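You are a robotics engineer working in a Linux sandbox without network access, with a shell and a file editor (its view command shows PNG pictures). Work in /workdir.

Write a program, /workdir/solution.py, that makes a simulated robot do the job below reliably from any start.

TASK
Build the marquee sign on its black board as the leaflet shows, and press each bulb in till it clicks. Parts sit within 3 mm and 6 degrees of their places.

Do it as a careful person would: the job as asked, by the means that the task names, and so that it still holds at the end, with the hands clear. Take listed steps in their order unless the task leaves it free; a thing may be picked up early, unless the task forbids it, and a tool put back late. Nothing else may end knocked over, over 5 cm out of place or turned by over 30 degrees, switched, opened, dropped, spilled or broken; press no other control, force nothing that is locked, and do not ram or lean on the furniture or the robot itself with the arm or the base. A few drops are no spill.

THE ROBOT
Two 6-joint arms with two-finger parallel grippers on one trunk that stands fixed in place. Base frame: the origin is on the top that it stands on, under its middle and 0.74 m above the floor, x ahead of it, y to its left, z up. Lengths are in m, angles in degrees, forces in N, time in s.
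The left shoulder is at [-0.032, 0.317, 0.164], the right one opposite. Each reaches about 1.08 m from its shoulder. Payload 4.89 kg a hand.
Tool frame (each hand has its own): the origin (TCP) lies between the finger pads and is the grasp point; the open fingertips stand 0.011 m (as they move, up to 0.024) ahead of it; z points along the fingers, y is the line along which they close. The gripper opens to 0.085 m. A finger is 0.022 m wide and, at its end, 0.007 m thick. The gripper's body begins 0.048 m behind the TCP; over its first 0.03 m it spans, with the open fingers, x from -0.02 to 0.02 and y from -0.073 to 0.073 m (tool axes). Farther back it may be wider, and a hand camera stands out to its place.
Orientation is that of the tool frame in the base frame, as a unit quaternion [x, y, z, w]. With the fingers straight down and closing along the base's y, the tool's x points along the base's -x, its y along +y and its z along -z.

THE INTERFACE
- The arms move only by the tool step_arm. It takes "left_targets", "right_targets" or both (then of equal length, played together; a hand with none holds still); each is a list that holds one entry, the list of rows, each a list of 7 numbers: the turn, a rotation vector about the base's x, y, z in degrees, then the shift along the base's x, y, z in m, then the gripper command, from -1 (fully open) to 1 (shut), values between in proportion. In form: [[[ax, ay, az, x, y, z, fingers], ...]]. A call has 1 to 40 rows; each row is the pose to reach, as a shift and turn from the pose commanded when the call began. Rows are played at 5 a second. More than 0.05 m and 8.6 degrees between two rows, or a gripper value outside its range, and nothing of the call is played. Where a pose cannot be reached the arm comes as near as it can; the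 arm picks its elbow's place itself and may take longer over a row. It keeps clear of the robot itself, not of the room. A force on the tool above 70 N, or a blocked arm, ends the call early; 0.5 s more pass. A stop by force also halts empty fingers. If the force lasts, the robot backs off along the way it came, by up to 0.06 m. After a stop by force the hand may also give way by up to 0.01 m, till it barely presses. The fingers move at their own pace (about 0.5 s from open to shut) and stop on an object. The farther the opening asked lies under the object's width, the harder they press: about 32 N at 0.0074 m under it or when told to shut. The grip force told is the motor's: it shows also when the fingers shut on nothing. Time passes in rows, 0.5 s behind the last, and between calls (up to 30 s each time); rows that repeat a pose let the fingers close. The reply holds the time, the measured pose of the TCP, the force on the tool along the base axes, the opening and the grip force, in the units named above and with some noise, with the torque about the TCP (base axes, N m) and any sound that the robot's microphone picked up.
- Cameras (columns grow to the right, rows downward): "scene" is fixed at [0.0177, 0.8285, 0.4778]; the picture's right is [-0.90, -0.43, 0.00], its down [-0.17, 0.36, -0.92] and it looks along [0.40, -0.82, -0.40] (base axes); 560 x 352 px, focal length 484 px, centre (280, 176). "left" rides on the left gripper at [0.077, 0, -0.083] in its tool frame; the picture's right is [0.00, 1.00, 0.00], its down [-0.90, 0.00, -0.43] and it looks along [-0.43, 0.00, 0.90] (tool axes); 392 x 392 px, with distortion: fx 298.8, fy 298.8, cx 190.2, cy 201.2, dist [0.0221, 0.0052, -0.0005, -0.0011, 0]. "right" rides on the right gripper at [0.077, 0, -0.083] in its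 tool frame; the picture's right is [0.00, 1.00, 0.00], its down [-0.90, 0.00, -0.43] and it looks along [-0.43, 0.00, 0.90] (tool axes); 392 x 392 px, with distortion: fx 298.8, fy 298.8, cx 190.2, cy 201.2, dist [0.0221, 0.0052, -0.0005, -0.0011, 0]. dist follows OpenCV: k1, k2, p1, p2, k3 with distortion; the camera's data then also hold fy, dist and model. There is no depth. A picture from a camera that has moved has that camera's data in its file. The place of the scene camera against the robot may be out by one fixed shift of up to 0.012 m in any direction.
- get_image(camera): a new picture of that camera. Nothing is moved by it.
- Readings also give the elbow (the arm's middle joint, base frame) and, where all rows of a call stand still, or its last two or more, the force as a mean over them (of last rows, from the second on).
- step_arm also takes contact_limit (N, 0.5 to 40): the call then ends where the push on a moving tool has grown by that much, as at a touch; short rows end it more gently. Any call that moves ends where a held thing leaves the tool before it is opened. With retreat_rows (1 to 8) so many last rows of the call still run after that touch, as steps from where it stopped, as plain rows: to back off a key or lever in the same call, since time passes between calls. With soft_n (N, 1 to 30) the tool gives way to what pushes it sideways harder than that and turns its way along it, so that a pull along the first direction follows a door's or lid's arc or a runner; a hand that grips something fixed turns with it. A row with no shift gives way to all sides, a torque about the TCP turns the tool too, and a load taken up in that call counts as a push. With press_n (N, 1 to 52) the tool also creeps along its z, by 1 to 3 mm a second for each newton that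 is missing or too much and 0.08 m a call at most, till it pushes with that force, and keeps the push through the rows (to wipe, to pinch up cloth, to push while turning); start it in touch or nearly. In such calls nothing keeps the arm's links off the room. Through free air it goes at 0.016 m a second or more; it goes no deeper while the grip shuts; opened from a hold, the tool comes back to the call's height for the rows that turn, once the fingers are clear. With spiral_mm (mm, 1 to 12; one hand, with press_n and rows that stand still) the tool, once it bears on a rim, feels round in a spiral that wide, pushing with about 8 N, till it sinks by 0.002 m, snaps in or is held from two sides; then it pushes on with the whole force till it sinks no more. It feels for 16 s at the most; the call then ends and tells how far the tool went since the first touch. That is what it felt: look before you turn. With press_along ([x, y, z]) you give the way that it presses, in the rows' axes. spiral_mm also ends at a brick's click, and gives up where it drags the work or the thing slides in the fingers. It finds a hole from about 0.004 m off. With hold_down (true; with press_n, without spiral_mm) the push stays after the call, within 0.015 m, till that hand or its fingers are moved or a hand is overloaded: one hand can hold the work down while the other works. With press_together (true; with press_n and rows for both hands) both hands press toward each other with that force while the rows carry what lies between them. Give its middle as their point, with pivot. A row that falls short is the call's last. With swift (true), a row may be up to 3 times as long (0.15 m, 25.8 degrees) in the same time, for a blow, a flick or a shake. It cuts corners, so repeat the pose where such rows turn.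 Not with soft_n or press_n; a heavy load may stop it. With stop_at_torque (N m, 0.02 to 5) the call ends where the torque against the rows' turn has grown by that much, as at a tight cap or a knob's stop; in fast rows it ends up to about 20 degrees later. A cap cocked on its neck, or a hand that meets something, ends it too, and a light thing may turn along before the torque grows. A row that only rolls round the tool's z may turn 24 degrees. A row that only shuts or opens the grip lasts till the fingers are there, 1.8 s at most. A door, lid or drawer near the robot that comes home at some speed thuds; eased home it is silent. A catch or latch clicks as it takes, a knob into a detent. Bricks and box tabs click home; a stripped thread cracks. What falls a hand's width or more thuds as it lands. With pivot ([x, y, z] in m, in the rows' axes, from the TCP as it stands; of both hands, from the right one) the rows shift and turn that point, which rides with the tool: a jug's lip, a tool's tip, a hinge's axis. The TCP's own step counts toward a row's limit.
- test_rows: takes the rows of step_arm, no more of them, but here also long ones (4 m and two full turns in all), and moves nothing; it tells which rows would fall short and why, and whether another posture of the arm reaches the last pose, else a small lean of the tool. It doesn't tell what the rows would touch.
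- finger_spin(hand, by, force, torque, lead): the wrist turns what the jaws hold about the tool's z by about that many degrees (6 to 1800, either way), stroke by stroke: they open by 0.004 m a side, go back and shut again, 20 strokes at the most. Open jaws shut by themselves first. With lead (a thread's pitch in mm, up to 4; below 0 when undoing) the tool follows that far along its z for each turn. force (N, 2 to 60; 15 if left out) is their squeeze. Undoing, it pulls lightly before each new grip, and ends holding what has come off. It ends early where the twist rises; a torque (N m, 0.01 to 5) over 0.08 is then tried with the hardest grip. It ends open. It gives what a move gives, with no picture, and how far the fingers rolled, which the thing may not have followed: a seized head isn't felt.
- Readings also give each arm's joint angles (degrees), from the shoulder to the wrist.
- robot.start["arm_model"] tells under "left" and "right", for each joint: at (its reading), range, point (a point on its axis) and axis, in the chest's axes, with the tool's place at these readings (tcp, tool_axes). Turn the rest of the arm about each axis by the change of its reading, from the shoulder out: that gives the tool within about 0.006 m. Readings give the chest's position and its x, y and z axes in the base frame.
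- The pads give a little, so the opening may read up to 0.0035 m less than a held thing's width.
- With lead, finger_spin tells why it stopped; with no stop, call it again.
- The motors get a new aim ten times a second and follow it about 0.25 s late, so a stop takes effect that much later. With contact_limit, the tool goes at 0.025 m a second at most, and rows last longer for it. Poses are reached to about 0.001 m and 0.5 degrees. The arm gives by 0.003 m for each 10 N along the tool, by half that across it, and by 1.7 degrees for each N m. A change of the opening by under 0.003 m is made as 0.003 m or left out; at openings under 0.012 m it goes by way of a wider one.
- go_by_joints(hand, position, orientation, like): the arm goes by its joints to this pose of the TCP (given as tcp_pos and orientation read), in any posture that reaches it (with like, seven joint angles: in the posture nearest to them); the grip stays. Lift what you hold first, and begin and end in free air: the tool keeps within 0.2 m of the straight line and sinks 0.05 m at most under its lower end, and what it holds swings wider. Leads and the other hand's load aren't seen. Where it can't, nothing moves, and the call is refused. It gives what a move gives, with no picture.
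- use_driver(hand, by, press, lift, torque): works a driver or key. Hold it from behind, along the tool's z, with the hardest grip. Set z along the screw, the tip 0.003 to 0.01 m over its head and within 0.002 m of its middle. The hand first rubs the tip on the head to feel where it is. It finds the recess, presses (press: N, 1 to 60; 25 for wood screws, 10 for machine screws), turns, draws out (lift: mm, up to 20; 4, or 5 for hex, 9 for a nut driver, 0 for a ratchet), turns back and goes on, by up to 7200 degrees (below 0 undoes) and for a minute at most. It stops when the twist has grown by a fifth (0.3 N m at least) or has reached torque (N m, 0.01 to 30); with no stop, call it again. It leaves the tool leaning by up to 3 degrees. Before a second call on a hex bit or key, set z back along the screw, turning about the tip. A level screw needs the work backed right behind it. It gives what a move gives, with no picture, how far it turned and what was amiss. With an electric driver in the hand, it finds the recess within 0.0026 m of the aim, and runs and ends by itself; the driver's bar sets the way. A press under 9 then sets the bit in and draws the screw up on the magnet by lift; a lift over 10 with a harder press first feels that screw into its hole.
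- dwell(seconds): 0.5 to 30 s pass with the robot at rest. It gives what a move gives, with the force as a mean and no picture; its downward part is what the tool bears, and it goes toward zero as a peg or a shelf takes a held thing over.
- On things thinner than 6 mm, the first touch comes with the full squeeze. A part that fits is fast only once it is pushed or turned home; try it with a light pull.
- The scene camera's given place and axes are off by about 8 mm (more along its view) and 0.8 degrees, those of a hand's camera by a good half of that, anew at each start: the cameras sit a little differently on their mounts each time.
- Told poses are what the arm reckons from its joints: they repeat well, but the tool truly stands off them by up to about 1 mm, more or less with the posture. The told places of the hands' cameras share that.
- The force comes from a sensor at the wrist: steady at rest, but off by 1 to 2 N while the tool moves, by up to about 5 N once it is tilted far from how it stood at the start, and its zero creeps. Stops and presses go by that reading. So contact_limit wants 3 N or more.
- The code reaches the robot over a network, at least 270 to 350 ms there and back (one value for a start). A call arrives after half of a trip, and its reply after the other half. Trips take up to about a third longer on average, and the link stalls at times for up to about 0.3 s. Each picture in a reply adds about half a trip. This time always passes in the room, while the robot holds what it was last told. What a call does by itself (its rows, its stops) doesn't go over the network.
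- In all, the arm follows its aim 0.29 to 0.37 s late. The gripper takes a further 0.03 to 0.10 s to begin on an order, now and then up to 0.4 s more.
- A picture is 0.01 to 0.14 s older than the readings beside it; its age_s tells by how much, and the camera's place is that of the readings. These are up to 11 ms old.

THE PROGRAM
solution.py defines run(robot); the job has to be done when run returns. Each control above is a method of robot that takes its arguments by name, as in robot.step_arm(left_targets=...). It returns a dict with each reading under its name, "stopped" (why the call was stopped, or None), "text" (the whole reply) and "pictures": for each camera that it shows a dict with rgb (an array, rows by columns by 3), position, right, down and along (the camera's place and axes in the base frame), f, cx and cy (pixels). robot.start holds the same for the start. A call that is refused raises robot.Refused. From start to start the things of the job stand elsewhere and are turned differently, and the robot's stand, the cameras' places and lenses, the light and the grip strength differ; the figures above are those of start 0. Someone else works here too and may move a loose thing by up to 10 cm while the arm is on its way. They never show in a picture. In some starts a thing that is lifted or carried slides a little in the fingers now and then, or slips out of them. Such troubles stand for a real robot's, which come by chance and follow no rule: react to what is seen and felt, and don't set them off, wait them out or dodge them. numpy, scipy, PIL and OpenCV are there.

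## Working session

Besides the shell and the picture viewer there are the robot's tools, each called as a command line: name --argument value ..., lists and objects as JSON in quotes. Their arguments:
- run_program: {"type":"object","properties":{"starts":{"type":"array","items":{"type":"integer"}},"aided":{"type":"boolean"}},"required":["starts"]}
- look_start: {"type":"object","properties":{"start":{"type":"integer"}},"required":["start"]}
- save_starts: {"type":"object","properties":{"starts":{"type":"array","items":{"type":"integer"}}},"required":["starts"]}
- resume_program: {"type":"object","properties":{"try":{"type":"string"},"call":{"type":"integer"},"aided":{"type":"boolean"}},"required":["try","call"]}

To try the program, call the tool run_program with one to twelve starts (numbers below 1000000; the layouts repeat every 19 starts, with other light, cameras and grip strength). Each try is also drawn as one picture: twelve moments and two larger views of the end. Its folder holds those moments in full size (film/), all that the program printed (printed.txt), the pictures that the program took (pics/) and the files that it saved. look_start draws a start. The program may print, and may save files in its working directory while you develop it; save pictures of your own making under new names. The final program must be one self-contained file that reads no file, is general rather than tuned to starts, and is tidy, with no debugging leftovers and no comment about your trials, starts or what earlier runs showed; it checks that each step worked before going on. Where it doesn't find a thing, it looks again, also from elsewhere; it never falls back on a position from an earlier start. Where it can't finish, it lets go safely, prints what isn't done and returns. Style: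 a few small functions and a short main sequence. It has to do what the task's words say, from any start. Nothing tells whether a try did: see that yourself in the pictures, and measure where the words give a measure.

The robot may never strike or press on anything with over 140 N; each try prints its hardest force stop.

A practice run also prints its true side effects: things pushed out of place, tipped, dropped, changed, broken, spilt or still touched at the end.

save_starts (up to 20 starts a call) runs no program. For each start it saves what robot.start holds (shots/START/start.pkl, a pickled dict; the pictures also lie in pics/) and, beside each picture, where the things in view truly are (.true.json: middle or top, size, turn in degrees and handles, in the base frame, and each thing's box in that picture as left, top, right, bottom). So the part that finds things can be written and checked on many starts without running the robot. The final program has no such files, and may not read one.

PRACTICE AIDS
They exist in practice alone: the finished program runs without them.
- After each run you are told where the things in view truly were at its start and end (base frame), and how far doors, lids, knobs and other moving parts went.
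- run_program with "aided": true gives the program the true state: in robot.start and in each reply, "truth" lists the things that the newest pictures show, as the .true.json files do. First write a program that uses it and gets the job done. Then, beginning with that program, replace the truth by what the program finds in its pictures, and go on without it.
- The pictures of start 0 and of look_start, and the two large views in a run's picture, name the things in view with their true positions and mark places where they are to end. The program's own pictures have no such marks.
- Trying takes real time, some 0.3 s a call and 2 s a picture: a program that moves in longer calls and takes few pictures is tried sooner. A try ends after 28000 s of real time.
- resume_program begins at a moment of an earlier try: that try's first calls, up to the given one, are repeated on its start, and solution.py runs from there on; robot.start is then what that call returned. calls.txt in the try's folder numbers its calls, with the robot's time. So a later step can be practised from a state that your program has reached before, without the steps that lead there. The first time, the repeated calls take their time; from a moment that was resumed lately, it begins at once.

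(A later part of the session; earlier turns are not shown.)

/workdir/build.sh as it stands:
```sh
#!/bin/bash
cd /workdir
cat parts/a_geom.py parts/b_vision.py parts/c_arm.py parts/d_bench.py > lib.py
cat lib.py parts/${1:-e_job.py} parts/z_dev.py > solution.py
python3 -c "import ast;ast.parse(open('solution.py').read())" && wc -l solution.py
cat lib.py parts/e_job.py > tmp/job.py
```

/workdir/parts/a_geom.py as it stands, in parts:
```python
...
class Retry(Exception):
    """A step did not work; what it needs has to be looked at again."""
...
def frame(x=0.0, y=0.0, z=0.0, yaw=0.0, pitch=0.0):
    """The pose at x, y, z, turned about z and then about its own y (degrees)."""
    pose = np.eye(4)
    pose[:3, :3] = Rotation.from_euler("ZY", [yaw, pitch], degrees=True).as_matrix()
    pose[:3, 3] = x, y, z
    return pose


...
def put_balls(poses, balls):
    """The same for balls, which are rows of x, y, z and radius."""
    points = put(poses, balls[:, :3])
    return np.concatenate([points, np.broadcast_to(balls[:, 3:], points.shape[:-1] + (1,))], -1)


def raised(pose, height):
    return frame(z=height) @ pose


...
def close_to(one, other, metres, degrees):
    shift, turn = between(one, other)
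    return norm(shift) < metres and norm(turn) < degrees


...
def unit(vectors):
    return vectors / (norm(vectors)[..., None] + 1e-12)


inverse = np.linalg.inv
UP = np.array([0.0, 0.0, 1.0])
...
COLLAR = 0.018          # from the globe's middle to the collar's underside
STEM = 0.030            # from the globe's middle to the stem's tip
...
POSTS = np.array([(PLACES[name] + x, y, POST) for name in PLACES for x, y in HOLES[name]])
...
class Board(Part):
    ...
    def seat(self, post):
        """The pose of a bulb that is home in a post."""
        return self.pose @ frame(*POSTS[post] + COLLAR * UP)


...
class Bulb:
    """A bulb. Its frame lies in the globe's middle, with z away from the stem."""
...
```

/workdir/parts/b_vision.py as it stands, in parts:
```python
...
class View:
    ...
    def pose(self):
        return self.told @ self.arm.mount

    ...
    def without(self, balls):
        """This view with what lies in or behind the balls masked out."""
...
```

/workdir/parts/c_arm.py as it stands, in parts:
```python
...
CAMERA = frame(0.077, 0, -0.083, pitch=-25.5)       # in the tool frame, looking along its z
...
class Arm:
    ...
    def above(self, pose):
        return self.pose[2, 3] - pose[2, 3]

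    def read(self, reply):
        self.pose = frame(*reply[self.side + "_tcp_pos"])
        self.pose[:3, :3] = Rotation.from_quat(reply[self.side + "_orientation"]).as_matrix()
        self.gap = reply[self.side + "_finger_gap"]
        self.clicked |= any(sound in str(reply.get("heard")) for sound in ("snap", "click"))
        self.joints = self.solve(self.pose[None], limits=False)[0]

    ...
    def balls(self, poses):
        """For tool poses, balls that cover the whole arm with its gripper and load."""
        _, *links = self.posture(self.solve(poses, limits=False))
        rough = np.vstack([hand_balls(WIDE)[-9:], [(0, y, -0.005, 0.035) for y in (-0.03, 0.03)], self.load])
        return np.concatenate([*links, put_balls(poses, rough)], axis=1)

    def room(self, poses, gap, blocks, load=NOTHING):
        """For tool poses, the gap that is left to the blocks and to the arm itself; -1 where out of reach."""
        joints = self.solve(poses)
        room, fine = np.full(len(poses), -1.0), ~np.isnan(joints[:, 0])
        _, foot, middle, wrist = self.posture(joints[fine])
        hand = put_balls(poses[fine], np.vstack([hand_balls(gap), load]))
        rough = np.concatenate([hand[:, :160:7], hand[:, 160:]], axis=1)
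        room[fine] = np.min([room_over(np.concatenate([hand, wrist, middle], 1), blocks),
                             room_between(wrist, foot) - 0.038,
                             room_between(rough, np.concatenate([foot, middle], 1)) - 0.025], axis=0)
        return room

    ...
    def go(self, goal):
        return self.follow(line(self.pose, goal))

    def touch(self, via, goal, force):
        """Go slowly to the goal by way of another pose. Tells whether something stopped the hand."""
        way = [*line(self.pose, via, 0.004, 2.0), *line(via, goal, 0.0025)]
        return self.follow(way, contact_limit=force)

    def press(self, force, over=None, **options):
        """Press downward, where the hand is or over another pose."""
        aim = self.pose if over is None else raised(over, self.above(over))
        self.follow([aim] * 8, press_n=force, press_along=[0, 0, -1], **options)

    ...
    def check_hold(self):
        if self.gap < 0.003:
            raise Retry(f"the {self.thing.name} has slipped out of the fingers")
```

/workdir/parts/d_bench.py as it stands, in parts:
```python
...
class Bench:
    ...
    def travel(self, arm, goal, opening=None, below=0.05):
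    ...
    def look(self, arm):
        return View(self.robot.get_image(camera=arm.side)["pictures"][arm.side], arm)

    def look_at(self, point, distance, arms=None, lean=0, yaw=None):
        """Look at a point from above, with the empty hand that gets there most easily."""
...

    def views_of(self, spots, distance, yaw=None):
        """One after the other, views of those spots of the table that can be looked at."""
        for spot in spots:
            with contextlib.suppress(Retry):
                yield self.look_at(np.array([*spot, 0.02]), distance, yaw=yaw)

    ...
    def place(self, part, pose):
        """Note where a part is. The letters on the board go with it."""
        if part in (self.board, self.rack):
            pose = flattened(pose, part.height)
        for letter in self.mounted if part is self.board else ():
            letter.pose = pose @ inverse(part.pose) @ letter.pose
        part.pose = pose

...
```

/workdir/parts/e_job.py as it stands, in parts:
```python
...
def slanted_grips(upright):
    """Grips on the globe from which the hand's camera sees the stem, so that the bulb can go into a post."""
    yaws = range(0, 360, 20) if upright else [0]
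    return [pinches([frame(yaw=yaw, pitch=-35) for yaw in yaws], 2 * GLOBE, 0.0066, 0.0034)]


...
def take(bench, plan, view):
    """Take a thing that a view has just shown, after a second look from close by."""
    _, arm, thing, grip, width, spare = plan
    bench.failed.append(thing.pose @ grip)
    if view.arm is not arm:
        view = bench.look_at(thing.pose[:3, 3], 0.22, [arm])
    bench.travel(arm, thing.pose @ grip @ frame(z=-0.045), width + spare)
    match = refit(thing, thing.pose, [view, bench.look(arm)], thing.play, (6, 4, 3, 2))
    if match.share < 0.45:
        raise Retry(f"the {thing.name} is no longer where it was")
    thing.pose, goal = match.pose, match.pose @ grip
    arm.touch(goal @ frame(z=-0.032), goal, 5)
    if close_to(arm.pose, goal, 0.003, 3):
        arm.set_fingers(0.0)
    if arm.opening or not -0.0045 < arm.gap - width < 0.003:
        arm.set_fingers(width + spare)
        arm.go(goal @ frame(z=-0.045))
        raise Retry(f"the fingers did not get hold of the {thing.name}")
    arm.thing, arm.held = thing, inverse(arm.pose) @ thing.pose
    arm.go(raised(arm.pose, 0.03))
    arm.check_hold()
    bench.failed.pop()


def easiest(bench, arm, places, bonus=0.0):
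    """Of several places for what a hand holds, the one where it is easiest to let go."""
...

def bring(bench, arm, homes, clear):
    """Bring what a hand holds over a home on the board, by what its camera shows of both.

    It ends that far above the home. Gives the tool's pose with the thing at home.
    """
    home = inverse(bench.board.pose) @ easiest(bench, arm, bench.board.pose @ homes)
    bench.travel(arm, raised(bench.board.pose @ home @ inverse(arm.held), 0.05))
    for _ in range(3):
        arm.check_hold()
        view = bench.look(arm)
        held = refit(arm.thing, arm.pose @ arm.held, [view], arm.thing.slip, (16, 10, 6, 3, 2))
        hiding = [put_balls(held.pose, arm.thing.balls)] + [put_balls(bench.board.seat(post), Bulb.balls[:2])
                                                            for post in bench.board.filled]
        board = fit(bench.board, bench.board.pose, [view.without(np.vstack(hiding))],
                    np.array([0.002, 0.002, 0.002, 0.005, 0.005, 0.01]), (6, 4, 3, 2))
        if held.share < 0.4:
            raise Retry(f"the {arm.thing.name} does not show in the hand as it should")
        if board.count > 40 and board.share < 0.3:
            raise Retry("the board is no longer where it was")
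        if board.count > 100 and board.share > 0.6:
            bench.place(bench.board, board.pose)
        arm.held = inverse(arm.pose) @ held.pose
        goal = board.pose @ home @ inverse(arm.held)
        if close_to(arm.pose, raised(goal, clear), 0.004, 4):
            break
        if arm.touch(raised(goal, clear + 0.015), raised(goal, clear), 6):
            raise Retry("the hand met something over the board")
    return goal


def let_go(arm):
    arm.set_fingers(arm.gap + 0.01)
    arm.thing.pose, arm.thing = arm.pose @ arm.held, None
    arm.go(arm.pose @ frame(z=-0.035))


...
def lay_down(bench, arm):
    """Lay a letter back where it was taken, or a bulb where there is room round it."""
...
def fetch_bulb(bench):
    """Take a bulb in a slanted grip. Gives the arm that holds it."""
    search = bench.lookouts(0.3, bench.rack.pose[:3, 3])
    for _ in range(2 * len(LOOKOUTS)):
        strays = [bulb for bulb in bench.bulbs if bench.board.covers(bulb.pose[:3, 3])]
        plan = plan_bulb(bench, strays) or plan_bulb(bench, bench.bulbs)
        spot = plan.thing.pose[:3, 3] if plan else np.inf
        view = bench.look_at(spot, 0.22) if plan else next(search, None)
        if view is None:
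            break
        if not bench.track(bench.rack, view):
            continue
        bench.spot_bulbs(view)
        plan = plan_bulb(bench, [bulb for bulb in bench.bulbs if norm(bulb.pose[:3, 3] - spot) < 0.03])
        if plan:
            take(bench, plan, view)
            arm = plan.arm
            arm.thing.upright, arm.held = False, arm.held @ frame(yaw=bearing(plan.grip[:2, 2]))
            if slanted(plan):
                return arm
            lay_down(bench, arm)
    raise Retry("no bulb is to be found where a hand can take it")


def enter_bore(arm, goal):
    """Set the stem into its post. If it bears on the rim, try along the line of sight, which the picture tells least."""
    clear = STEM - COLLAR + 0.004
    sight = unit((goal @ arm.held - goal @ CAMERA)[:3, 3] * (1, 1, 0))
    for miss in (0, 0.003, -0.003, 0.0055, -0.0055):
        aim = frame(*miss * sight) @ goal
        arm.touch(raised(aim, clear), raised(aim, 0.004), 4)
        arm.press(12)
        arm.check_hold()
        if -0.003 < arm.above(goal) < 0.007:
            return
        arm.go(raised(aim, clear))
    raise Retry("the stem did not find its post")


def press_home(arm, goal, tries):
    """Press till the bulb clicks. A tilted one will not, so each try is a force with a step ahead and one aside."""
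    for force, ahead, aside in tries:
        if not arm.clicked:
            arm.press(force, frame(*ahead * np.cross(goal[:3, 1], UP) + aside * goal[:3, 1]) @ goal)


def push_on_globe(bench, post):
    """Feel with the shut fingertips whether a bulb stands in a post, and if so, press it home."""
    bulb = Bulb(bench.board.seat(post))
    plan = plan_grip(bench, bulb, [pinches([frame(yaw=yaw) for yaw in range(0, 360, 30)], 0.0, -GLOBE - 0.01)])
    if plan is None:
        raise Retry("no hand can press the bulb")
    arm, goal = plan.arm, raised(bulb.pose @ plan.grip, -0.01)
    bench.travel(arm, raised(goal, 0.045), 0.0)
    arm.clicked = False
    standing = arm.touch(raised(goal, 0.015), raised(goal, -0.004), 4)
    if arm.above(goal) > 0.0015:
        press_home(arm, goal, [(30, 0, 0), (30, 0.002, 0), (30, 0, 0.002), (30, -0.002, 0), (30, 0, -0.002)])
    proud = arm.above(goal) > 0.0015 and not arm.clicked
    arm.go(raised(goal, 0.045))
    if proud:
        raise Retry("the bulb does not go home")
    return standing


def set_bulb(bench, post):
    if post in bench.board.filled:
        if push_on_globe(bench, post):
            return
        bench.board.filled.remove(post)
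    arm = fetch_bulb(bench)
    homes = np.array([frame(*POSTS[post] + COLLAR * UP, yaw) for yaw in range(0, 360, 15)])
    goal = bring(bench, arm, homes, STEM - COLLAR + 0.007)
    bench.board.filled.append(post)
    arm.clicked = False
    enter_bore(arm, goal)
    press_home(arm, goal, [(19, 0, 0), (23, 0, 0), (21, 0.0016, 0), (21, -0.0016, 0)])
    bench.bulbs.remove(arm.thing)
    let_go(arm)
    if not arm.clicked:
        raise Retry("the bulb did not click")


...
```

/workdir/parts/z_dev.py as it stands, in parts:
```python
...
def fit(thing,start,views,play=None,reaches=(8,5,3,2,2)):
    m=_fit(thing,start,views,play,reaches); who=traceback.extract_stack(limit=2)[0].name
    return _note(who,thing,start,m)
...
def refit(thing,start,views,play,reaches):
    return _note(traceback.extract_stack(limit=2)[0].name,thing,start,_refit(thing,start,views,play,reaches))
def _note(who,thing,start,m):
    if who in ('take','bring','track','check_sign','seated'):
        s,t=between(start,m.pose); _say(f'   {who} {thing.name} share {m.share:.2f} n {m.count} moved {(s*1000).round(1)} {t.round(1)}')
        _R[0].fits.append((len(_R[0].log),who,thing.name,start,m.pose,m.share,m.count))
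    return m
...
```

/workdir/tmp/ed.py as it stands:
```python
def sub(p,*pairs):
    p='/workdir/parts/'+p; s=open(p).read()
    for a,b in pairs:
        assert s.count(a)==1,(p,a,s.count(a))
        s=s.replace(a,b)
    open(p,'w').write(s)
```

```bash
cd /workdir/tmp && cat > e4.py <<'EOF'
from ed import sub
s=open('/workdir/parts/e_job.py').read()
a=s.index('def bring(bench'); b=s.index('def let_go(')
s=s[:a]+'''def look_past(bench, arm):
    """Look how a thing lies in the hand, and at the board behind it. Gives the board's pose in that picture."""
    arm.check_hold()
    view = bench.look(arm)
    held = refit(arm.thing, arm.pose @ arm.held, [view], arm.thing.slip, (16, 10, 6, 3, 2))
    hiding = [put_balls(held.pose, arm.thing.balls)] + [put_balls(bench.board.seat(post), Bulb.balls[:2])
                                                        for post in bench.board.filled]
    board = fit(bench.board, bench.board.pose, [view.without(np.vstack(hiding))],
                np.array([0.002, 0.002, 0.002, 0.005, 0.005, 0.01]), (6, 4, 3, 2))
    if held.share < 0.4:
        raise Retry(f"the {arm.thing.name} does not show in the hand as it should")
    if board.count > 40 and board.share < 0.3:
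        raise Retry("the board is no longer where it was")
    if board.count > 100 and board.share > 0.6:
        bench.place(bench.board, board.pose)
    arm.held = inverse(arm.pose) @ held.pose
    return board.pose


def bring(bench, arm, homes, clear):
    """Bring what a hand holds to that far above one of its homes. Gives the tool's pose with the thing at home."""
    for _ in range(3):
        held, home = arm.held, inverse(bench.board.pose) @ easiest(bench, arm, bench.board.pose @ homes)
        bench.travel(arm, raised(bench.board.pose @ home @ inverse(held), 0.05))
        goal = look_past(bench, arm) @ home @ inverse(arm.held)
        if close_to(held, arm.held, 0.006, 7):
            break
    for _ in range(3):
        if arm.touch(raised(goal, clear + 0.015), raised(goal, clear), 6):
            raise Retry("the hand met something over the board")
        goal = look_past(bench, arm) @ home @ inverse(arm.held)
        if close_to(arm.pose, raised(goal, clear), 0.004, 4):
            return goal
    raise Retry(f"the {arm.thing.name} does not stay put in the fingers")


'''+s[b:]
a=s.index('def enter_bore('); b=s.index('def press_home(')
s=s[:a]+'''def enter_bore(bench, arm, post):
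    """Set the stem into a post. If it bears on the rim, try along the line of sight, which a picture tells least."""
    homes = np.array([frame(*POSTS[post] + COLLAR * UP, yaw) for yaw in range(0, 360, 15)])
    clear = STEM - COLLAR + 0.004
    for miss in (0.0005, 0.003, 0, -0.003, 0.0055, -0.0055):
        goal = bring(bench, arm, homes, clear + 0.003)
        aim = frame(*miss * unit((goal @ arm.held - goal @ CAMERA)[:3, 3] * (1, 1, 0))) @ goal
        bench.board.filled.append(post)
        arm.touch(raised(aim, clear), raised(aim, 0.004), 4)
        arm.press(12)
        arm.check_hold()
        if -0.003 < arm.above(goal) < 0.007:
            return goal
        arm.go(raised(aim, 0.03))
        bench.board.filled.remove(post)
    raise Retry("the stem did not find its post")


'''+s[b:]
open('/workdir/parts/e_job.py','w').write(s)
sub('e_job.py',
('''    homes = np.array([frame(*POSTS[post] + COLLAR * UP, yaw) for yaw in range(0, 360, 15)])
    goal = bring(bench, arm, homes, STEM - COLLAR + 0.007)
    bench.board.filled.append(post)
    arm.clicked = False
    enter_bore(arm, goal)
''','''    arm.clicked = False
    goal = enter_bore(bench, arm, post)
'''),
('''    if view.arm is not arm:
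        view = bench.look_at(thing.pose[:3, 3], 0.22, [arm])
    bench.travel(arm, thing.pose @ grip @ frame(z=-0.045), width + spare)
    match = refit(thing, thing.pose, [view, bench.look(arm)], thing.play, (6, 4, 3, 2))
''','''    views = [view] if view.arm is arm else list(bench.views_of([thing.pose[:2, 3]], 0.22, [arm]))
    bench.travel(arm, thing.pose @ grip @ frame(z=-0.045), width + spare)
    match = refit(thing, thing.pose, [*views, bench.look(arm)], thing.play, (6, 4, 3, 2))
'''),
('''                return arm
            lay_down(bench, arm)
''','''                return arm
            bench.failed += [plan.thing.pose @ grips[0] for grips, _ in slanted_grips(upright=False)]
            lay_down(bench, arm)
'''),
('[(30, 0, 0), (30, 0.002, 0), (30, 0, 0.002), (30, -0.002, 0), (30, 0, -0.002)]','[(32, 0, 0), (32, 0.002, 0), (32, 0, 0.002), (32, -0.002, 0), (32, 0, -0.002)]'),
)
sub('d_bench.py',
('def views_of(self, spots, distance, yaw=None):','def views_of(self, spots, distance, arms=None, yaw=None):'),
('yield self.look_at(np.array([*spot, 0.02]), distance, yaw=yaw)','yield self.look_at(np.array([*spot, 0.02]), distance, arms, yaw=yaw)'))
sub('c_arm.py',('foot) - 0.038','foot) - 0.041'))
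sub('z_dev.py',("'take','bring','track'","'take','look_past','track'"))
EOF
python3 e4.py && cd .. && ./build.sh
```

```text
1345 solution.py
```

run_program --starts '[108,109,110,111,112,113,101]' --aided true

```text
start 108: the program ran to its end; ended at 1035 s after 370 calls; force stops 0; side effects: none; picture: runs/016_start108/film.png
truly, at the start (base frame, m): marquee board middle [0.261, -0.013, 0.019], turned 21.0 degrees; marquee letter middle [0.419, 0.235, 0.021], turned -89.0 degrees; globe bulb middle [0.264, -0.276, 0.027], turned -90.0 degrees; globe bulb middle [0.38, -0.276, 0.027], turned 120.0 degrees; globe bulb middle [0.264, -0.392, 0.027], turned -90.0 degrees; globe bulb middle [0.251, -0.209, 0.011], turned -178.0 degrees; globe bulb middle [0.213, -0.294, 0.011], turned 160.0 degrees; globe bulb middle [0.41, -0.44, 0.011], turned 105.0 degrees; globe bulb middle [0.489, -0.355, 0.011], turned -175.0 degrees; globe bulb middle [0.342, -0.196, 0.011], turned 19.0 degrees; globe bulb middle [0.306, -0.45, 0.011], turned -119.0 degrees; globe bulb middle [0.428, -0.214, 0.011], turned 62.0 degrees; globe bulb middle [0.297, -0.191, 0.011], turned 82.0 degrees; globe bulb middle [0.564, -0.379, 0.011], turned 114.0 degrees; marquee leaflet middle [0.6, -0.07, 0.133], turned -93.0 degrees; marquee fittings board middle [0.351, -0.334, 0.009], turned -90.0 degrees
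truly, at the end (base frame, m): marquee board middle [0.261, -0.013, 0.019], turned 21.0 degrees; marquee letter middle [0.159, -0.054, 0.026], turned 22.0 degrees; marquee letter middle [0.261, -0.013, 0.026], turned -158.0 degrees; marquee letter middle [0.364, 0.027, 0.026], turned -159.0 degrees; globe bulb middle [0.18, -0.016, 0.046], turned -84.0 degrees; globe bulb middle [0.145, -0.109, 0.046], turned 166.0 degrees; globe bulb middle [0.11, -0.022, 0.046], turned 120.0 degrees; globe bulb middle [0.243, 0.032, 0.046], turned 140.0 degrees; globe bulb middle [0.279, -0.058, 0.046], turned 172.0 degrees; globe bulb middle [0.346, 0.073, 0.046], turned -174.0 degrees; globe bulb middle [0.332, 0.015, 0.046], turned 147.0 degrees; globe bulb middle [0.199, -0.066, 0.047], turned 36.0 degrees; globe bulb middle [0.394, 0.039, 0.046], turned 140.0 degrees; globe bulb middle [0.381, -0.018, 0.046], turned 81.0 degrees; globe bulb middle [0.23, -0.025, 0.046], turned 170.0 degrees; globe bulb middle [0.292, -0.001, 0.046], turned 172.0 degrees
[197] Trouble: there is no place to look from.
[368] The sign is built.
cpu 162 calls 370 pics 93

start 109: the program ran to its end; ended at 1176 s after 401 calls; force stops 0; side effects: none; picture: runs/016_start109/film.png
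truly, at the start (base frame, m): marquee board middle [0.25, -0.045, 0.019], turned -8.0 degrees; marquee letter middle [0.379, 0.19, 0.021], turned -95.0 degrees; marquee letter middle [0.142, 0.236, 0.018], turned -86.0 degrees; marquee letter middle [0.355, 0.336, 0.021], turned -134.0 degrees; globe bulb middle [0.489, -0.327, 0.011], turned -9.0 degrees; globe bulb middle [0.264, -0.334, 0.027], turned -90.0 degrees; globe bulb middle [0.26, -0.443, 0.011], turned -106.0 degrees; globe bulb middle [0.321, -0.232, 0.011], turned -99.0 degrees; globe bulb middle [0.322, -0.334, 0.027], turned -90.0 degrees; globe bulb middle [0.322, -0.392, 0.027], turned -90.0 degrees; globe bulb middle [0.213, -0.213, 0.011], turned 155.0 degrees; globe bulb middle [0.38, -0.334, 0.027], turned -90.0 degrees; globe bulb middle [0.38, -0.392, 0.027], turned -90.0 degrees; globe bulb middle [0.221, -0.277, 0.011], turned -7.0 degrees; globe bulb middle [0.438, -0.334, 0.027], turned -90.0 degrees; globe bulb middle [0.438, -0.392, 0.027], turned -90.0 degrees
truly, at the end (base frame, m): marquee board middle [0.25, -0.045, 0.019], turned -8.0 degrees; marquee letter middle [0.142, -0.029, 0.026], turned -8.0 degrees; marquee letter middle [0.251, -0.045, 0.026], turned -8.0 degrees; marquee letter middle [0.359, -0.06, 0.026], turned -8.0 degrees; globe bulb middle [0.352, -0.109, 0.046], turned 85.0 degrees; globe bulb middle [0.102, -0.07, 0.046], turned -25.0 degrees; globe bulb middle [0.393, -0.066, 0.046], turned -52.0 degrees; globe bulb middle [0.326, -0.056, 0.046], turned 100.0 degrees; globe bulb middle [0.179, -0.007, 0.046], turned -84.0 degrees; globe bulb middle [0.115, 0.023, 0.046], turned 148.0 degrees; globe bulb middle [0.284, -0.05, 0.046], turned -171.0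 degrees; globe bulb middle [0.243, -0.093, 0.046], turned -59.0 degrees; globe bulb middle [0.171, -0.06, 0.046], turned -37.0 degrees; globe bulb middle [0.366, -0.013, 0.046], turned 143.0 degrees; globe bulb middle [0.217, -0.04, 0.046], turned -37.0 degrees; globe bulb middle [0.258, 0.003, 0.046], turned -38.0 degrees
[397] The sign is built.
cpu 172 calls 401 pics 101

start 110: the program ran to its end; ended at 887 s after 331 calls; force stops 0; side effects: none; picture: runs/016_start110/film.png
truly, at the start (base frame, m): marquee board middle [0.286, -0.023, 0.019], turned 17.0 degrees; marquee letter middle [0.317, 0.204, 0.021], turned -70.0 degrees; marquee letter middle [0.124, 0.231, 0.017], turned -56.0 degrees; marquee letter middle [0.304, 0.395, 0.021], turned 8.0 degrees; globe bulb middle [0.295, -0.21, 0.011], turned 33.0 degrees; globe bulb middle [0.423, -0.202, 0.011], turned 173.0 degrees; globe bulb middle [0.249, -0.399, 0.027], turned -91.0 degrees; globe bulb middle [0.487, -0.255, 0.011], turned -12.0 degrees; globe bulb middle [0.239, -0.204, 0.011], turned -46.0 degrees; globe bulb middle [0.307, -0.4, 0.027], turned -91.0 degrees; globe bulb middle [0.486, -0.207, 0.011], turned -39.0 degrees; globe bulb middle [0.372, -0.23, 0.011], turned 94.0 degrees; globe bulb middle [0.365, -0.401, 0.027], turned -91.0 degrees; globe bulb middle [0.425, -0.286, 0.027], turned -91.0 degrees; globe bulb middle [0.424, -0.344, 0.027], turned -91.0 degrees; globe bulb middle [0.423, -0.402, 0.027], turned -91.0 degrees
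truly, at the end (base frame, m): marquee board middle [0.286, -0.023, 0.019], turned 17.0 degrees; marquee letter middle [0.181, -0.056, 0.026], turned 18.0 degrees; marquee letter middle [0.286, -0.023, 0.026], turned 17.0 degrees; marquee letter middle [0.391, 0.01, 0.026], turned 17.0 degrees; globe bulb middle [0.3, -0.069, 0.046], turned 91.0 degrees; globe bulb middle [0.318, -0.013, 0.047], turned -177.0 degrees; globe bulb middle [0.135, -0.021, 0.046], turned 115.0 degrees; globe bulb middle [0.405, -0.037, 0.046], turned 134.0 degrees; globe bulb middle [0.376, 0.056, 0.046], turned 137.0 degrees; globe bulb middle [0.163, -0.111, 0.046], turned -82.0 degrees; globe bulb middle [0.359, 0.0, 0.046], turned 119.0 degrees; globe bulb middle [0.423, 0.02, 0.046], turned -177.0 degrees; globe bulb middle [0.271, 0.023, 0.046], turned -64.0 degrees; globe bulb middle [0.221, -0.071, 0.046], turned -64.0 degrees; globe bulb middle [0.254, -0.033, 0.046], turned -10.0 degrees; globe bulb middle [0.205, -0.02, 0.046], turned 15.0 degrees
[329] The sign is built.
cpu 79 calls 331 pics 85

start 111: the program ran to its end; ended at 1111 s after 408 calls; force stops 0; side effects: none; picture: runs/016_start111/film.png
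truly, at the start (base frame, m): marquee board middle [0.35, -0.03, 0.019], turned -90.0 degrees; marquee letter middle [0.396, 0.254, 0.021], turned 173.0 degrees; marquee letter middle [0.219, 0.286, 0.021], turned -66.0 degrees; marquee letter middle [0.463, 0.421, 0.018], turned 64.0 degrees; globe bulb middle [0.264, -0.392, 0.027], turned -90.0 degrees; globe bulb middle [0.322, -0.276, 0.027], turned -90.0 degrees; globe bulb middle [0.476, -0.216, 0.011], turned -114.0 degrees; globe bulb middle [0.322, -0.392, 0.027], turned -90.0 degrees; globe bulb middle [0.525, -0.304, 0.011], turned 163.0 degrees; globe bulb middle [0.531, -0.372, 0.011], turned 174.0 degrees; globe bulb middle [0.44, -0.465, 0.011], turned 127.0 degrees; globe bulb middle [0.438, -0.276, 0.027], turned -90.0 degrees; globe bulb middle [0.438, -0.334, 0.027], turned -90.0 degrees; globe bulb middle [0.438, -0.392, 0.027], turned -90.0 degrees; marquee leaflet middle [0.617, -0.034, 0.133], turned -90.0 degrees; marquee fittings board middle [0.351, -0.334, 0.009], turned -90.0 degrees
truly, at the end (base frame, m): marquee board middle [0.35, -0.03, 0.019], turned -90.0 degrees; marquee letter middle [0.349, -0.03, 0.026], turned 90.0 degrees; marquee letter middle [0.35, -0.141, 0.026], turned 90.0 degrees; globe bulb middle [0.35, -0.174, 0.046], turned 75.0 degrees; globe bulb middle [0.398, -0.14, 0.046], turned 123.0 degrees; globe bulb middle [0.301, -0.14, 0.046], turned 179.0 degrees; globe bulb middle [0.35, -0.107, 0.046], turned 165.0 degrees; marquee fittings board middle [0.351, -0.334, 0.009], turned -90.0 degrees; marquee parts board middle [0.321, 0.305, 0.006], turned -90.0 degrees
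[156] Trouble: the bulb did not click.
[190] Trouble: the bulb did not click.
[405] The sign is built.
cpu 90 calls 408 pics 98

start 112: the program ran to its end; ended at 1026 s after 368 calls; force stops 0; side effects: none; picture: runs/016_start112/film.png
truly, at the start (base frame, m): marquee board middle [0.277, 0.061, 0.019], turned -175.0 degrees; marquee letter middle [0.383, 0.265, 0.018], turned -6.0 degrees; marquee letter middle [0.238, 0.384, 0.021], turned -28.0 degrees; marquee letter middle [0.432, 0.441, 0.021], turned 9.0 degrees; globe bulb middle [0.223, -0.128, 0.011], turned 76.0 degrees; globe bulb middle [0.278, -0.114, 0.011], turned -178.0 degrees; globe bulb middle [0.264, -0.292, 0.027], turned -90.0 degrees; globe bulb middle [0.322, -0.176, 0.027], turned -90.0 degrees; globe bulb middle [0.322, -0.234, 0.027], turned -90.0 degrees; globe bulb middle [0.39, -0.375, 0.011], turned 83.0 degrees; globe bulb middle [0.338, -0.114, 0.011], turned -169.0 degrees; globe bulb middle [0.191, -0.096, 0.011], turned 151.0 degrees; globe bulb middle [0.494, -0.33, 0.011], turned 141.0 degrees; globe bulb middle [0.431, -0.101, 0.011], turned 2.0 degrees; globe bulb middle [0.506, -0.176, 0.011], turned -28.0 degrees; globe bulb middle [0.335, -0.375, 0.011], turned -131.0 degrees
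truly, at the end (base frame, m): marquee board middle [0.277, 0.062, 0.019], turned -175.0 degrees; marquee letter middle [0.387, 0.07, 0.026], turned -175.0 degrees; marquee letter middle [0.277, 0.062, 0.026], turned -176.0 degrees; marquee letter middle [0.167, 0.053, 0.026], turned -176.0 degrees; globe bulb middle [0.164, 0.101, 0.046], turned -176.0 degrees; globe bulb middle [0.201, 0.055, 0.046], turned 135.0 degrees; globe bulb middle [0.424, 0.026, 0.046], turned -72.0 degrees; globe bulb middle [0.416, 0.12, 0.047], turned -51.0 degrees; globe bulb middle [0.355, 0.041, 0.046], turned -103.0 degrees; globe bulb middle [0.273, 0.11, 0.046], turned -161.0 degrees; globe bulb middle [0.244, 0.059, 0.046], turned -177.0 degrees; globe bulb middle [0.31, 0.064, 0.046], turned 92.0 degrees; globe bulb middle [0.171, 0.004, 0.046], turned -167.0 degrees; globe bulb middle [0.281, 0.013, 0.046], turned 112.0 degrees; globe bulb middle [0.134, 0.05, 0.046], turned -42.0 degrees; globe bulb middle [0.351, 0.095, 0.046], turned -25.0 degrees
[365] The sign is built.
cpu 83 calls 368 pics 90

start 113: the program ran to its end; ended at 1390 s after 487 calls; force stops 0; side effects: none; picture: runs/016_start113/film.png
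truly, at the start (base frame, m): marquee board middle [0.318, -0.007, 0.019], turned 87.0 degrees; marquee letter middle [0.364, 0.252, 0.021], turned -94.0 degrees; marquee letter middle [0.21, 0.263, 0.021], turned -94.0 degrees; marquee letter middle [0.311, 0.429, 0.021], turned 27.0 degrees; globe bulb middle [0.225, -0.225, 0.011], turned 67.0 degrees; globe bulb middle [0.162, -0.2, 0.011], turned 118.0 degrees; globe bulb middle [0.214, -0.392, 0.027], turned -90.0 degrees; globe bulb middle [0.383, -0.225, 0.011], turned 165.0 degrees; globe bulb middle [0.155, -0.24, 0.011], turned 111.0 degrees; globe bulb middle [0.272, -0.392, 0.027], turned -90.0 degrees; globe bulb middle [0.458, -0.261, 0.011], turned -94.0 degrees; globe bulb middle [0.296, -0.228, 0.011], turned 131.0 degrees; globe bulb middle [0.387, -0.454, 0.011], turned 133.0 degrees; globe bulb middle [0.479, -0.328, 0.011], turned -54.0 degrees; globe bulb middle [0.388, -0.334, 0.027], turned -90.0 degrees; globe bulb middle [0.388, -0.392, 0.027], turned -90.0 degrees
truly, at the end (base frame, m): marquee board middle [0.318, -0.007, 0.019], turned 87.0 degrees; marquee letter middle [0.312, -0.116, 0.026], turned 86.0 degrees; marquee letter middle [0.319, -0.006, 0.026], turned -93.0 degrees; marquee letter middle [0.324, 0.103, 0.026], turned -94.0 degrees; globe bulb middle [0.327, 0.136, 0.046], turned 146.0 degrees; globe bulb middle [0.367, -0.01, 0.046], turned 87.0 degrees; globe bulb middle [0.263, -0.147, 0.046], turned -77.0 degrees; globe bulb middle [0.373, 0.1, 0.046], turned 147.0 degrees; globe bulb middle [0.276, 0.106, 0.046], turned 59.0 degrees; globe bulb middle [0.341, -0.085, 0.046], turned -88.0 degrees; globe bulb middle [0.27, -0.004, 0.046], turned -168.0 degrees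; globe bulb middle [0.323, 0.07, 0.046], turned -168.0 degrees; globe bulb middle [0.32, 0.027, 0.046], turned 19.0 degrees; globe bulb middle [0.316, -0.04, 0.046], turned 132.0 degrees; globe bulb middle [0.357, -0.153, 0.046], turned -42.0 degrees; globe bulb middle [0.287, -0.082, 0.046], turned -21.0 degrees
[59] Trouble: the purple letter is no longer where it was.
[438] Trouble: the bulb did not click.
[476] Trouble: the bulb did not click.
[484] The sign is built.
cpu 148 calls 487 pics 118

start 101: the program ran to its end; ended at 1420 s after 501 calls; force stops 0; side effects: none; picture: runs/016_start101/film.png
truly, at the start (base frame, m): marquee board middle [0.3, 0.044, 0.019], turned 167.0 degrees; marquee letter middle [0.399, 0.342, 0.021], turned 94.0 degrees; marquee letter middle [0.422, 0.5, 0.021], turned -84.0 degrees; globe bulb middle [0.228, -0.115, 0.011], turned 92.0 degrees; globe bulb middle [0.288, -0.117, 0.011], turned 45.0 degrees; globe bulb middle [0.264, -0.292, 0.027], turned -90.0 degrees; globe bulb middle [0.322, -0.176, 0.027], turned -90.0 degrees; globe bulb middle [0.322, -0.234, 0.027], turned -90.0 degrees; globe bulb middle [0.21, -0.35, 0.011], turned 87.0 degrees; globe bulb middle [0.481, -0.286, 0.011], turned 165.0 degrees; globe bulb middle [0.438, -0.118, 0.011], turned -99.0 degrees; globe bulb middle [0.349, -0.364, 0.011], turned 142.0 degrees; globe bulb middle [0.534, -0.2, 0.011], turned -53.0 degrees; globe bulb middle [0.347, -0.122, 0.011], turned 58.0 degrees; globe bulb middle [0.483, -0.328, 0.011], turned 13.0 degrees; marquee leaflet middle [0.606, 0.096, 0.133], turned -91.0 degrees
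truly, at the end (base frame, m): marquee board middle [0.301, 0.044, 0.019], turned 167.0 degrees; marquee letter middle [0.301, 0.045, 0.026], turned -13.0 degrees; globe bulb middle [0.161, 0.076, 0.046], turned -164.0 degrees; marquee parts board middle [0.305, 0.406, 0.006], turned -78.0 degrees; marquee fittings board middle [0.35, -0.234, 0.009], turned -90.0 degrees
[44] Trouble: no hand can take the purple letter.
[372] Trouble: no bulb is to be found where a hand can take it.
[396] Trouble: the fingers did not get hold of the bulb.
[421] Trouble: the fingers did not get hold of the bulb.
[455] Trouble: no bulb is to be found where a hand can take it.
[499] The sign is built.
cpu 251 calls 501 pics 150
```

```bash
cd /workdir && grep -v "look_past\|track " runs/016_start101/trace.txt | awk -F'[][]' '$2>=20 && $2<=60 || $2>=345' | cut -c1-170
```

```text
[26] cal left [ 0.002  -0.0035  0.0044] [0.6 0.1 0.1] board [0.3    0.0447 0.017 ] [167.3   0.    0. ]
[26] find leaflet [0.506 0.099 0.041] [0. 0. 0.]
[26] find rack [ 0.3506 -0.2354  0.018 ] [-0.3  0.   0. ]
[26] find orange letter [0.3984 0.3429 0.0309] [94.4  2.   0.3]
[26] find purple letter [0.219  0.4344 0.0268] [20.4  0.2  0.2]
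[26] find green letter [0.4214 0.5009 0.0254] [-83.4   3.    0.1]
[26] survey bulbs 4 upright 3
[28] take orange letter left ease 0.0057 w 0.0250 sp 0.012 at [0.3985 0.3433 0.0283] [94.6  1.9 -0.1] known 4
[30]    take orange letter share 0.77 n 160 moved [-0.  -0.6  0.7] [ 2.   0.1 -0.1]
[38] let_go [0.4074 0.0199 0.0336] [167.1   0.1  -0.3] gap 0.0251
[44] Trouble: no hand can take the purple letter.
[44] recover 
[51] take purple letter right ease 0.0041 w 0.0290 sp 0.012 at [0.2208 0.4328 0.0277] [19.6 -0.5  0.4] known 13
[53]    take purple letter share 0.94 n 162 moved [-0.2  0.1  1.6] [-0.8  0.6  0. ]
[345] set_bulb 11
[372] Trouble: no bulb is to be found where a hand can take it.
[372] recover 
[377] set_bulb 11
[388] take bulb right ease 0.0040 w 0.0430 sp 0.012 at [ 0.4825 -0.2774  0.0121] [81.8 82.   0. ] known 1
[393]    take bulb share 0.53 n 70 moved [-0.2 -1.3 -0.2] [ 0.1  1.1 -7.6]
[396] Trouble: the fingers did not get hold of the bulb.
[396] recover 
[400] set_bulb 11
[412] take bulb left ease 0.0047 w 0.0430 sp 0.012 at [ 0.4824 -0.2789  0.0121] [90.1 82.  -0. ] known 1
[418]    take bulb share 0.77 n 71 moved [ 0.1  1.7 -0.7] [ -0.5   2.4 -16.9]
[421] Trouble: the fingers did not get hold of the bulb.
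[421] recover 
[425] set_bulb 11
[455] Trouble: no bulb is to be found where a hand can take it.
[455] recover 
[460] set_bulb 11
[471] take bulb right ease 0.0023 w 0.0430 sp 0.012 at [ 0.4826 -0.2774  0.0121] [81.3 82.  -0. ] known 1
[476]    take bulb share 0.53 n 70 moved [-0.3 -1.3 -0.2] [ 0.2  0.9 -6.9]
[479] lay_down right
[481] let_go [ 0.409  -0.2629  0.0294] [60.1 82.4 -0.1] gap 0.0424
[485] take bulb right ease 0.0046 w 0.0256 sp 0.012 at [ 0.4094 -0.2634  0.0298] [58.5 82.   0. ] known 1
[487]    take bulb share 0.90 n 73 moved [ 0.3  0.6 -0.1] [ 0.2 -0.2  0.2]
[496]    press 12  from 9.8 to 3.8 lateral [ 0.5 -0.1] gap 0.0251 clicked False
[497]    stop:  | heard snap
[497]    press 19  from 3.8 to 0.0 lateral [ 0.4 -0.1] gap 0.0251 clicked True
[497] let_go [0.1608 0.075  0.0547] [106.8  -0.4  -0.2] gap 0.0251
[499] The sign is built.
```

```bash
cd /workdir && for r in 111 113; do grep -B12 -A14 "did not click" runs/016_start$r/trace.txt | grep -v "track\|take" | cut -c1-150; done
```

```text
[146]    look_past bulb share 0.90 n 54 moved [ 0.1  1.  -0.9] [-0.1 -0.3 -0. ]
[146]    look_past board share 0.84 n 132 moved [ 0.2 -0.4  0.2] [-0.1 -0.   0. ]
[148]    look_past bulb share 0.64 n 55 moved [ 0.4  0.8 -0.5] [-0.1 -0.2  0. ]
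[148]    look_past board share 0.85 n 148 moved [-0.1  0.  -0. ] [-0.1 -0.1  0.1]
[150]    press 12  from 10.4 to 5.0 lateral [0.9 0.5] gap 0.0245 clicked False
[151]    press 19  from 5.0 to 3.5 lateral [ 0.4 -0.6] gap 0.0245 clicked False
[152]    press 23  from 3.5 to 3.2 lateral [ 0.2 -0.8] gap 0.0239 clicked False
[153]    press 21  from 3.2 to 3.2 lateral [ 0.3 -0.4] gap 0.0239 clicked False
[154]    press 21  from 3.2 to 2.9 lateral [-0.  -0.5] gap 0.0239 clicked False
[154] let_go [0.3227 0.0453 0.0577] [75.  -0.2 -0.3] gap 0.0239
[156] Trouble: the bulb did not click.
[156] recover 
[160] set_bulb 3
[160] push_on_globe 3
[163]    stop:  | heard snap
[163]    press 32  from 5.2 to -0.4 lateral [ 1.1 -0.2] gap 0.0 clicked True
[164] set_bulb 4
[173]    look_past bulb share 0.75 n 56 moved [ 0.2  1.9 -0.5] [-0.  -0.5  0. ]
[173]    look_past board share 0.92 n 215 moved [-0.3 -0.3  0.1] [-0.  -0.1  0. ]
[175]    look_past bulb share 0.61 n 56 moved [ 0.1  0.9 -0.6] [-0.  -0.8  0. ]
[175]    look_past board share 0.90 n 217 moved [ 0.  -0.1  0. ] [-0.  -0.1 -0. ]
[177]    press 12  from 10.5 to 10.4 lateral [0.4 0.4] gap 0.0251 clicked False
[180]    look_past bulb share 0.77 n 56 moved [-0.  -0.1 -0. ] [-0.  1.  0.]
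[180]    look_past board share 0.92 n 223 moved [0.1 0.  0. ] [-0. -0.  0.]
[182]    look_past bulb share 0.64 n 56 moved [ 0.1  0.5 -0. ] [-0.  -1.7  0. ]
[182]    look_past board share 0.90 n 216 moved [-0.   0.2 -0.2] [ 0. -0. -0.]
[184]    press 12  from 7.9 to 2.9 lateral [0.6 2.7] gap 0.0251 clicked False
[185]    press 19  from 2.9 to 2.2 lateral [0.5 0.9] gap 0.0251 clicked False
[186]    press 23  from 2.2 to 1.9 lateral [0.5 0.4] gap 0.0251 clicked False
[187]    press 21  from 1.9 to 1.9 lateral [0.1 0.7] gap 0.0251 clicked False
[188]    press 21  from 1.9 to 1.5 lateral [0.  0.3] gap 0.0251 clicked False
[188] let_go [0.3497 0.0032 0.0563] [89.9  0.   0.4] gap 0.0251
[190] Trouble: the bulb did not click.
[190] recover 
[194] set_bulb 4
[194] push_on_globe 4
[197]    stop:  | heard snap
[197]    press 32  from 4.6 to -0.4 lateral [ 0.7 -0.6] gap 0.0 clicked True
[198] set_bulb 5
[207]    look_past bulb share 0.77 n 53 moved [ 0.5 -0.3 -0.8] [ 0.1 -0.9 -0. ]
[207]    look_past board share 0.92 n 193 moved [ 0.  -0.3 -0.1] [-0.  -0.1  0. ]
[209]    look_past bulb share 0.71 n 55 moved [-0.3  1.1  0.2] [ 0.1 -0.   0. ]
[428]    look_past bulb share 0.98 n 56 moved [ 1.4  2.5 -2. ] [-1.2  1.   0. ]
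[428]    look_past board share 0.82 n 132 moved [-0.2  0.5 -0. ] [-0.1  0.  -0. ]
[430]    look_past bulb share 0.96 n 56 moved [-0.5 -0.1  0.6] [ 0.   0.1 -0. ]
[430]    look_past board share 0.79 n 105 moved [-0.   0.1 -0. ] [0. 0. 0.]
[432]    press 12  from 9.3 to 4.4 lateral [0.3 0.7] gap 0.0252 clicked False
[433]    press 19  from 4.4 to 3.6 lateral [0.3 0.6] gap 0.0252 clicked False
[434]    press 23  from 3.6 to 3.5 lateral [0.1 0.4] gap 0.0252 clicked False
[435]    press 21  from 3.5 to 3.5 lateral [0.2 0.4] gap 0.0252 clicked False
[436]    press 21  from 3.5 to 3.3 lateral [0.  0.1] gap 0.0252 clicked False
[436] let_go [0.3725 0.1011 0.0583] [56.8 -0.1  0.1] gap 0.0252
[438] Trouble: the bulb did not click.
[438] recover 
[442] set_bulb 10
[442] push_on_globe 10
[445]    stop:  | heard snap
[445]    press 32  from 4.5 to -0.9 lateral [ 1.5 -0.3] gap 0.0 clicked True
[446] set_bulb 11
[453] lay_down left
[455] let_go [ 0.243  -0.3053  0.03  ] [ 3.1 81.9  3.2] gap 0.0428
[466]    look_past bulb share 0.96 n 55 moved [ 0.1  1.3 -0.6] [-0.2 -0.2 -0. ]
[466]    look_past board share 0.76 n 92 moved [-0.3  0.1  0.4] [ 0.   0.1 -0. ]
[468]    look_past bulb share 0.98 n 56 moved [ 0.4  0.1 -0.2] [ 0.2  0.3 -0. ]
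[468]    look_past board share 0.74 n 81 moved [-0.3  0.1  0.6] [-0.   0.1 -0.1]
[470]    press 12  from 10.0 to 4.3 lateral [0.6 0.7] gap 0.0252 clicked False
[471]    press 19  from 4.3 to 2.8 lateral [0.3 0.4] gap 0.0252 clicked False
[472]    press 23  from 2.8 to 2.8 lateral [0.4 0.1] gap 0.0252 clicked False
[473]    press 21  from 2.8 to 2.8 lateral [0.4 0.2] gap 0.0252 clicked False
[474]    press 21  from 2.8 to 2.5 lateral [-0.3  0.1] gap 0.0252 clicked False
[474] let_go [0.3258 0.1367 0.058 ] [56.3 -0.1 -0.2] gap 0.0252
[476] Trouble: the bulb did not click.
[476] recover 
[480] set_bulb 11
[480] push_on_globe 11
[483]    stop:  | heard snap
[483]    press 32  from 4.5 to -0.9 lateral [ 1.4 -1.1] gap 0.0 clicked True
[484] The sign is built.
```

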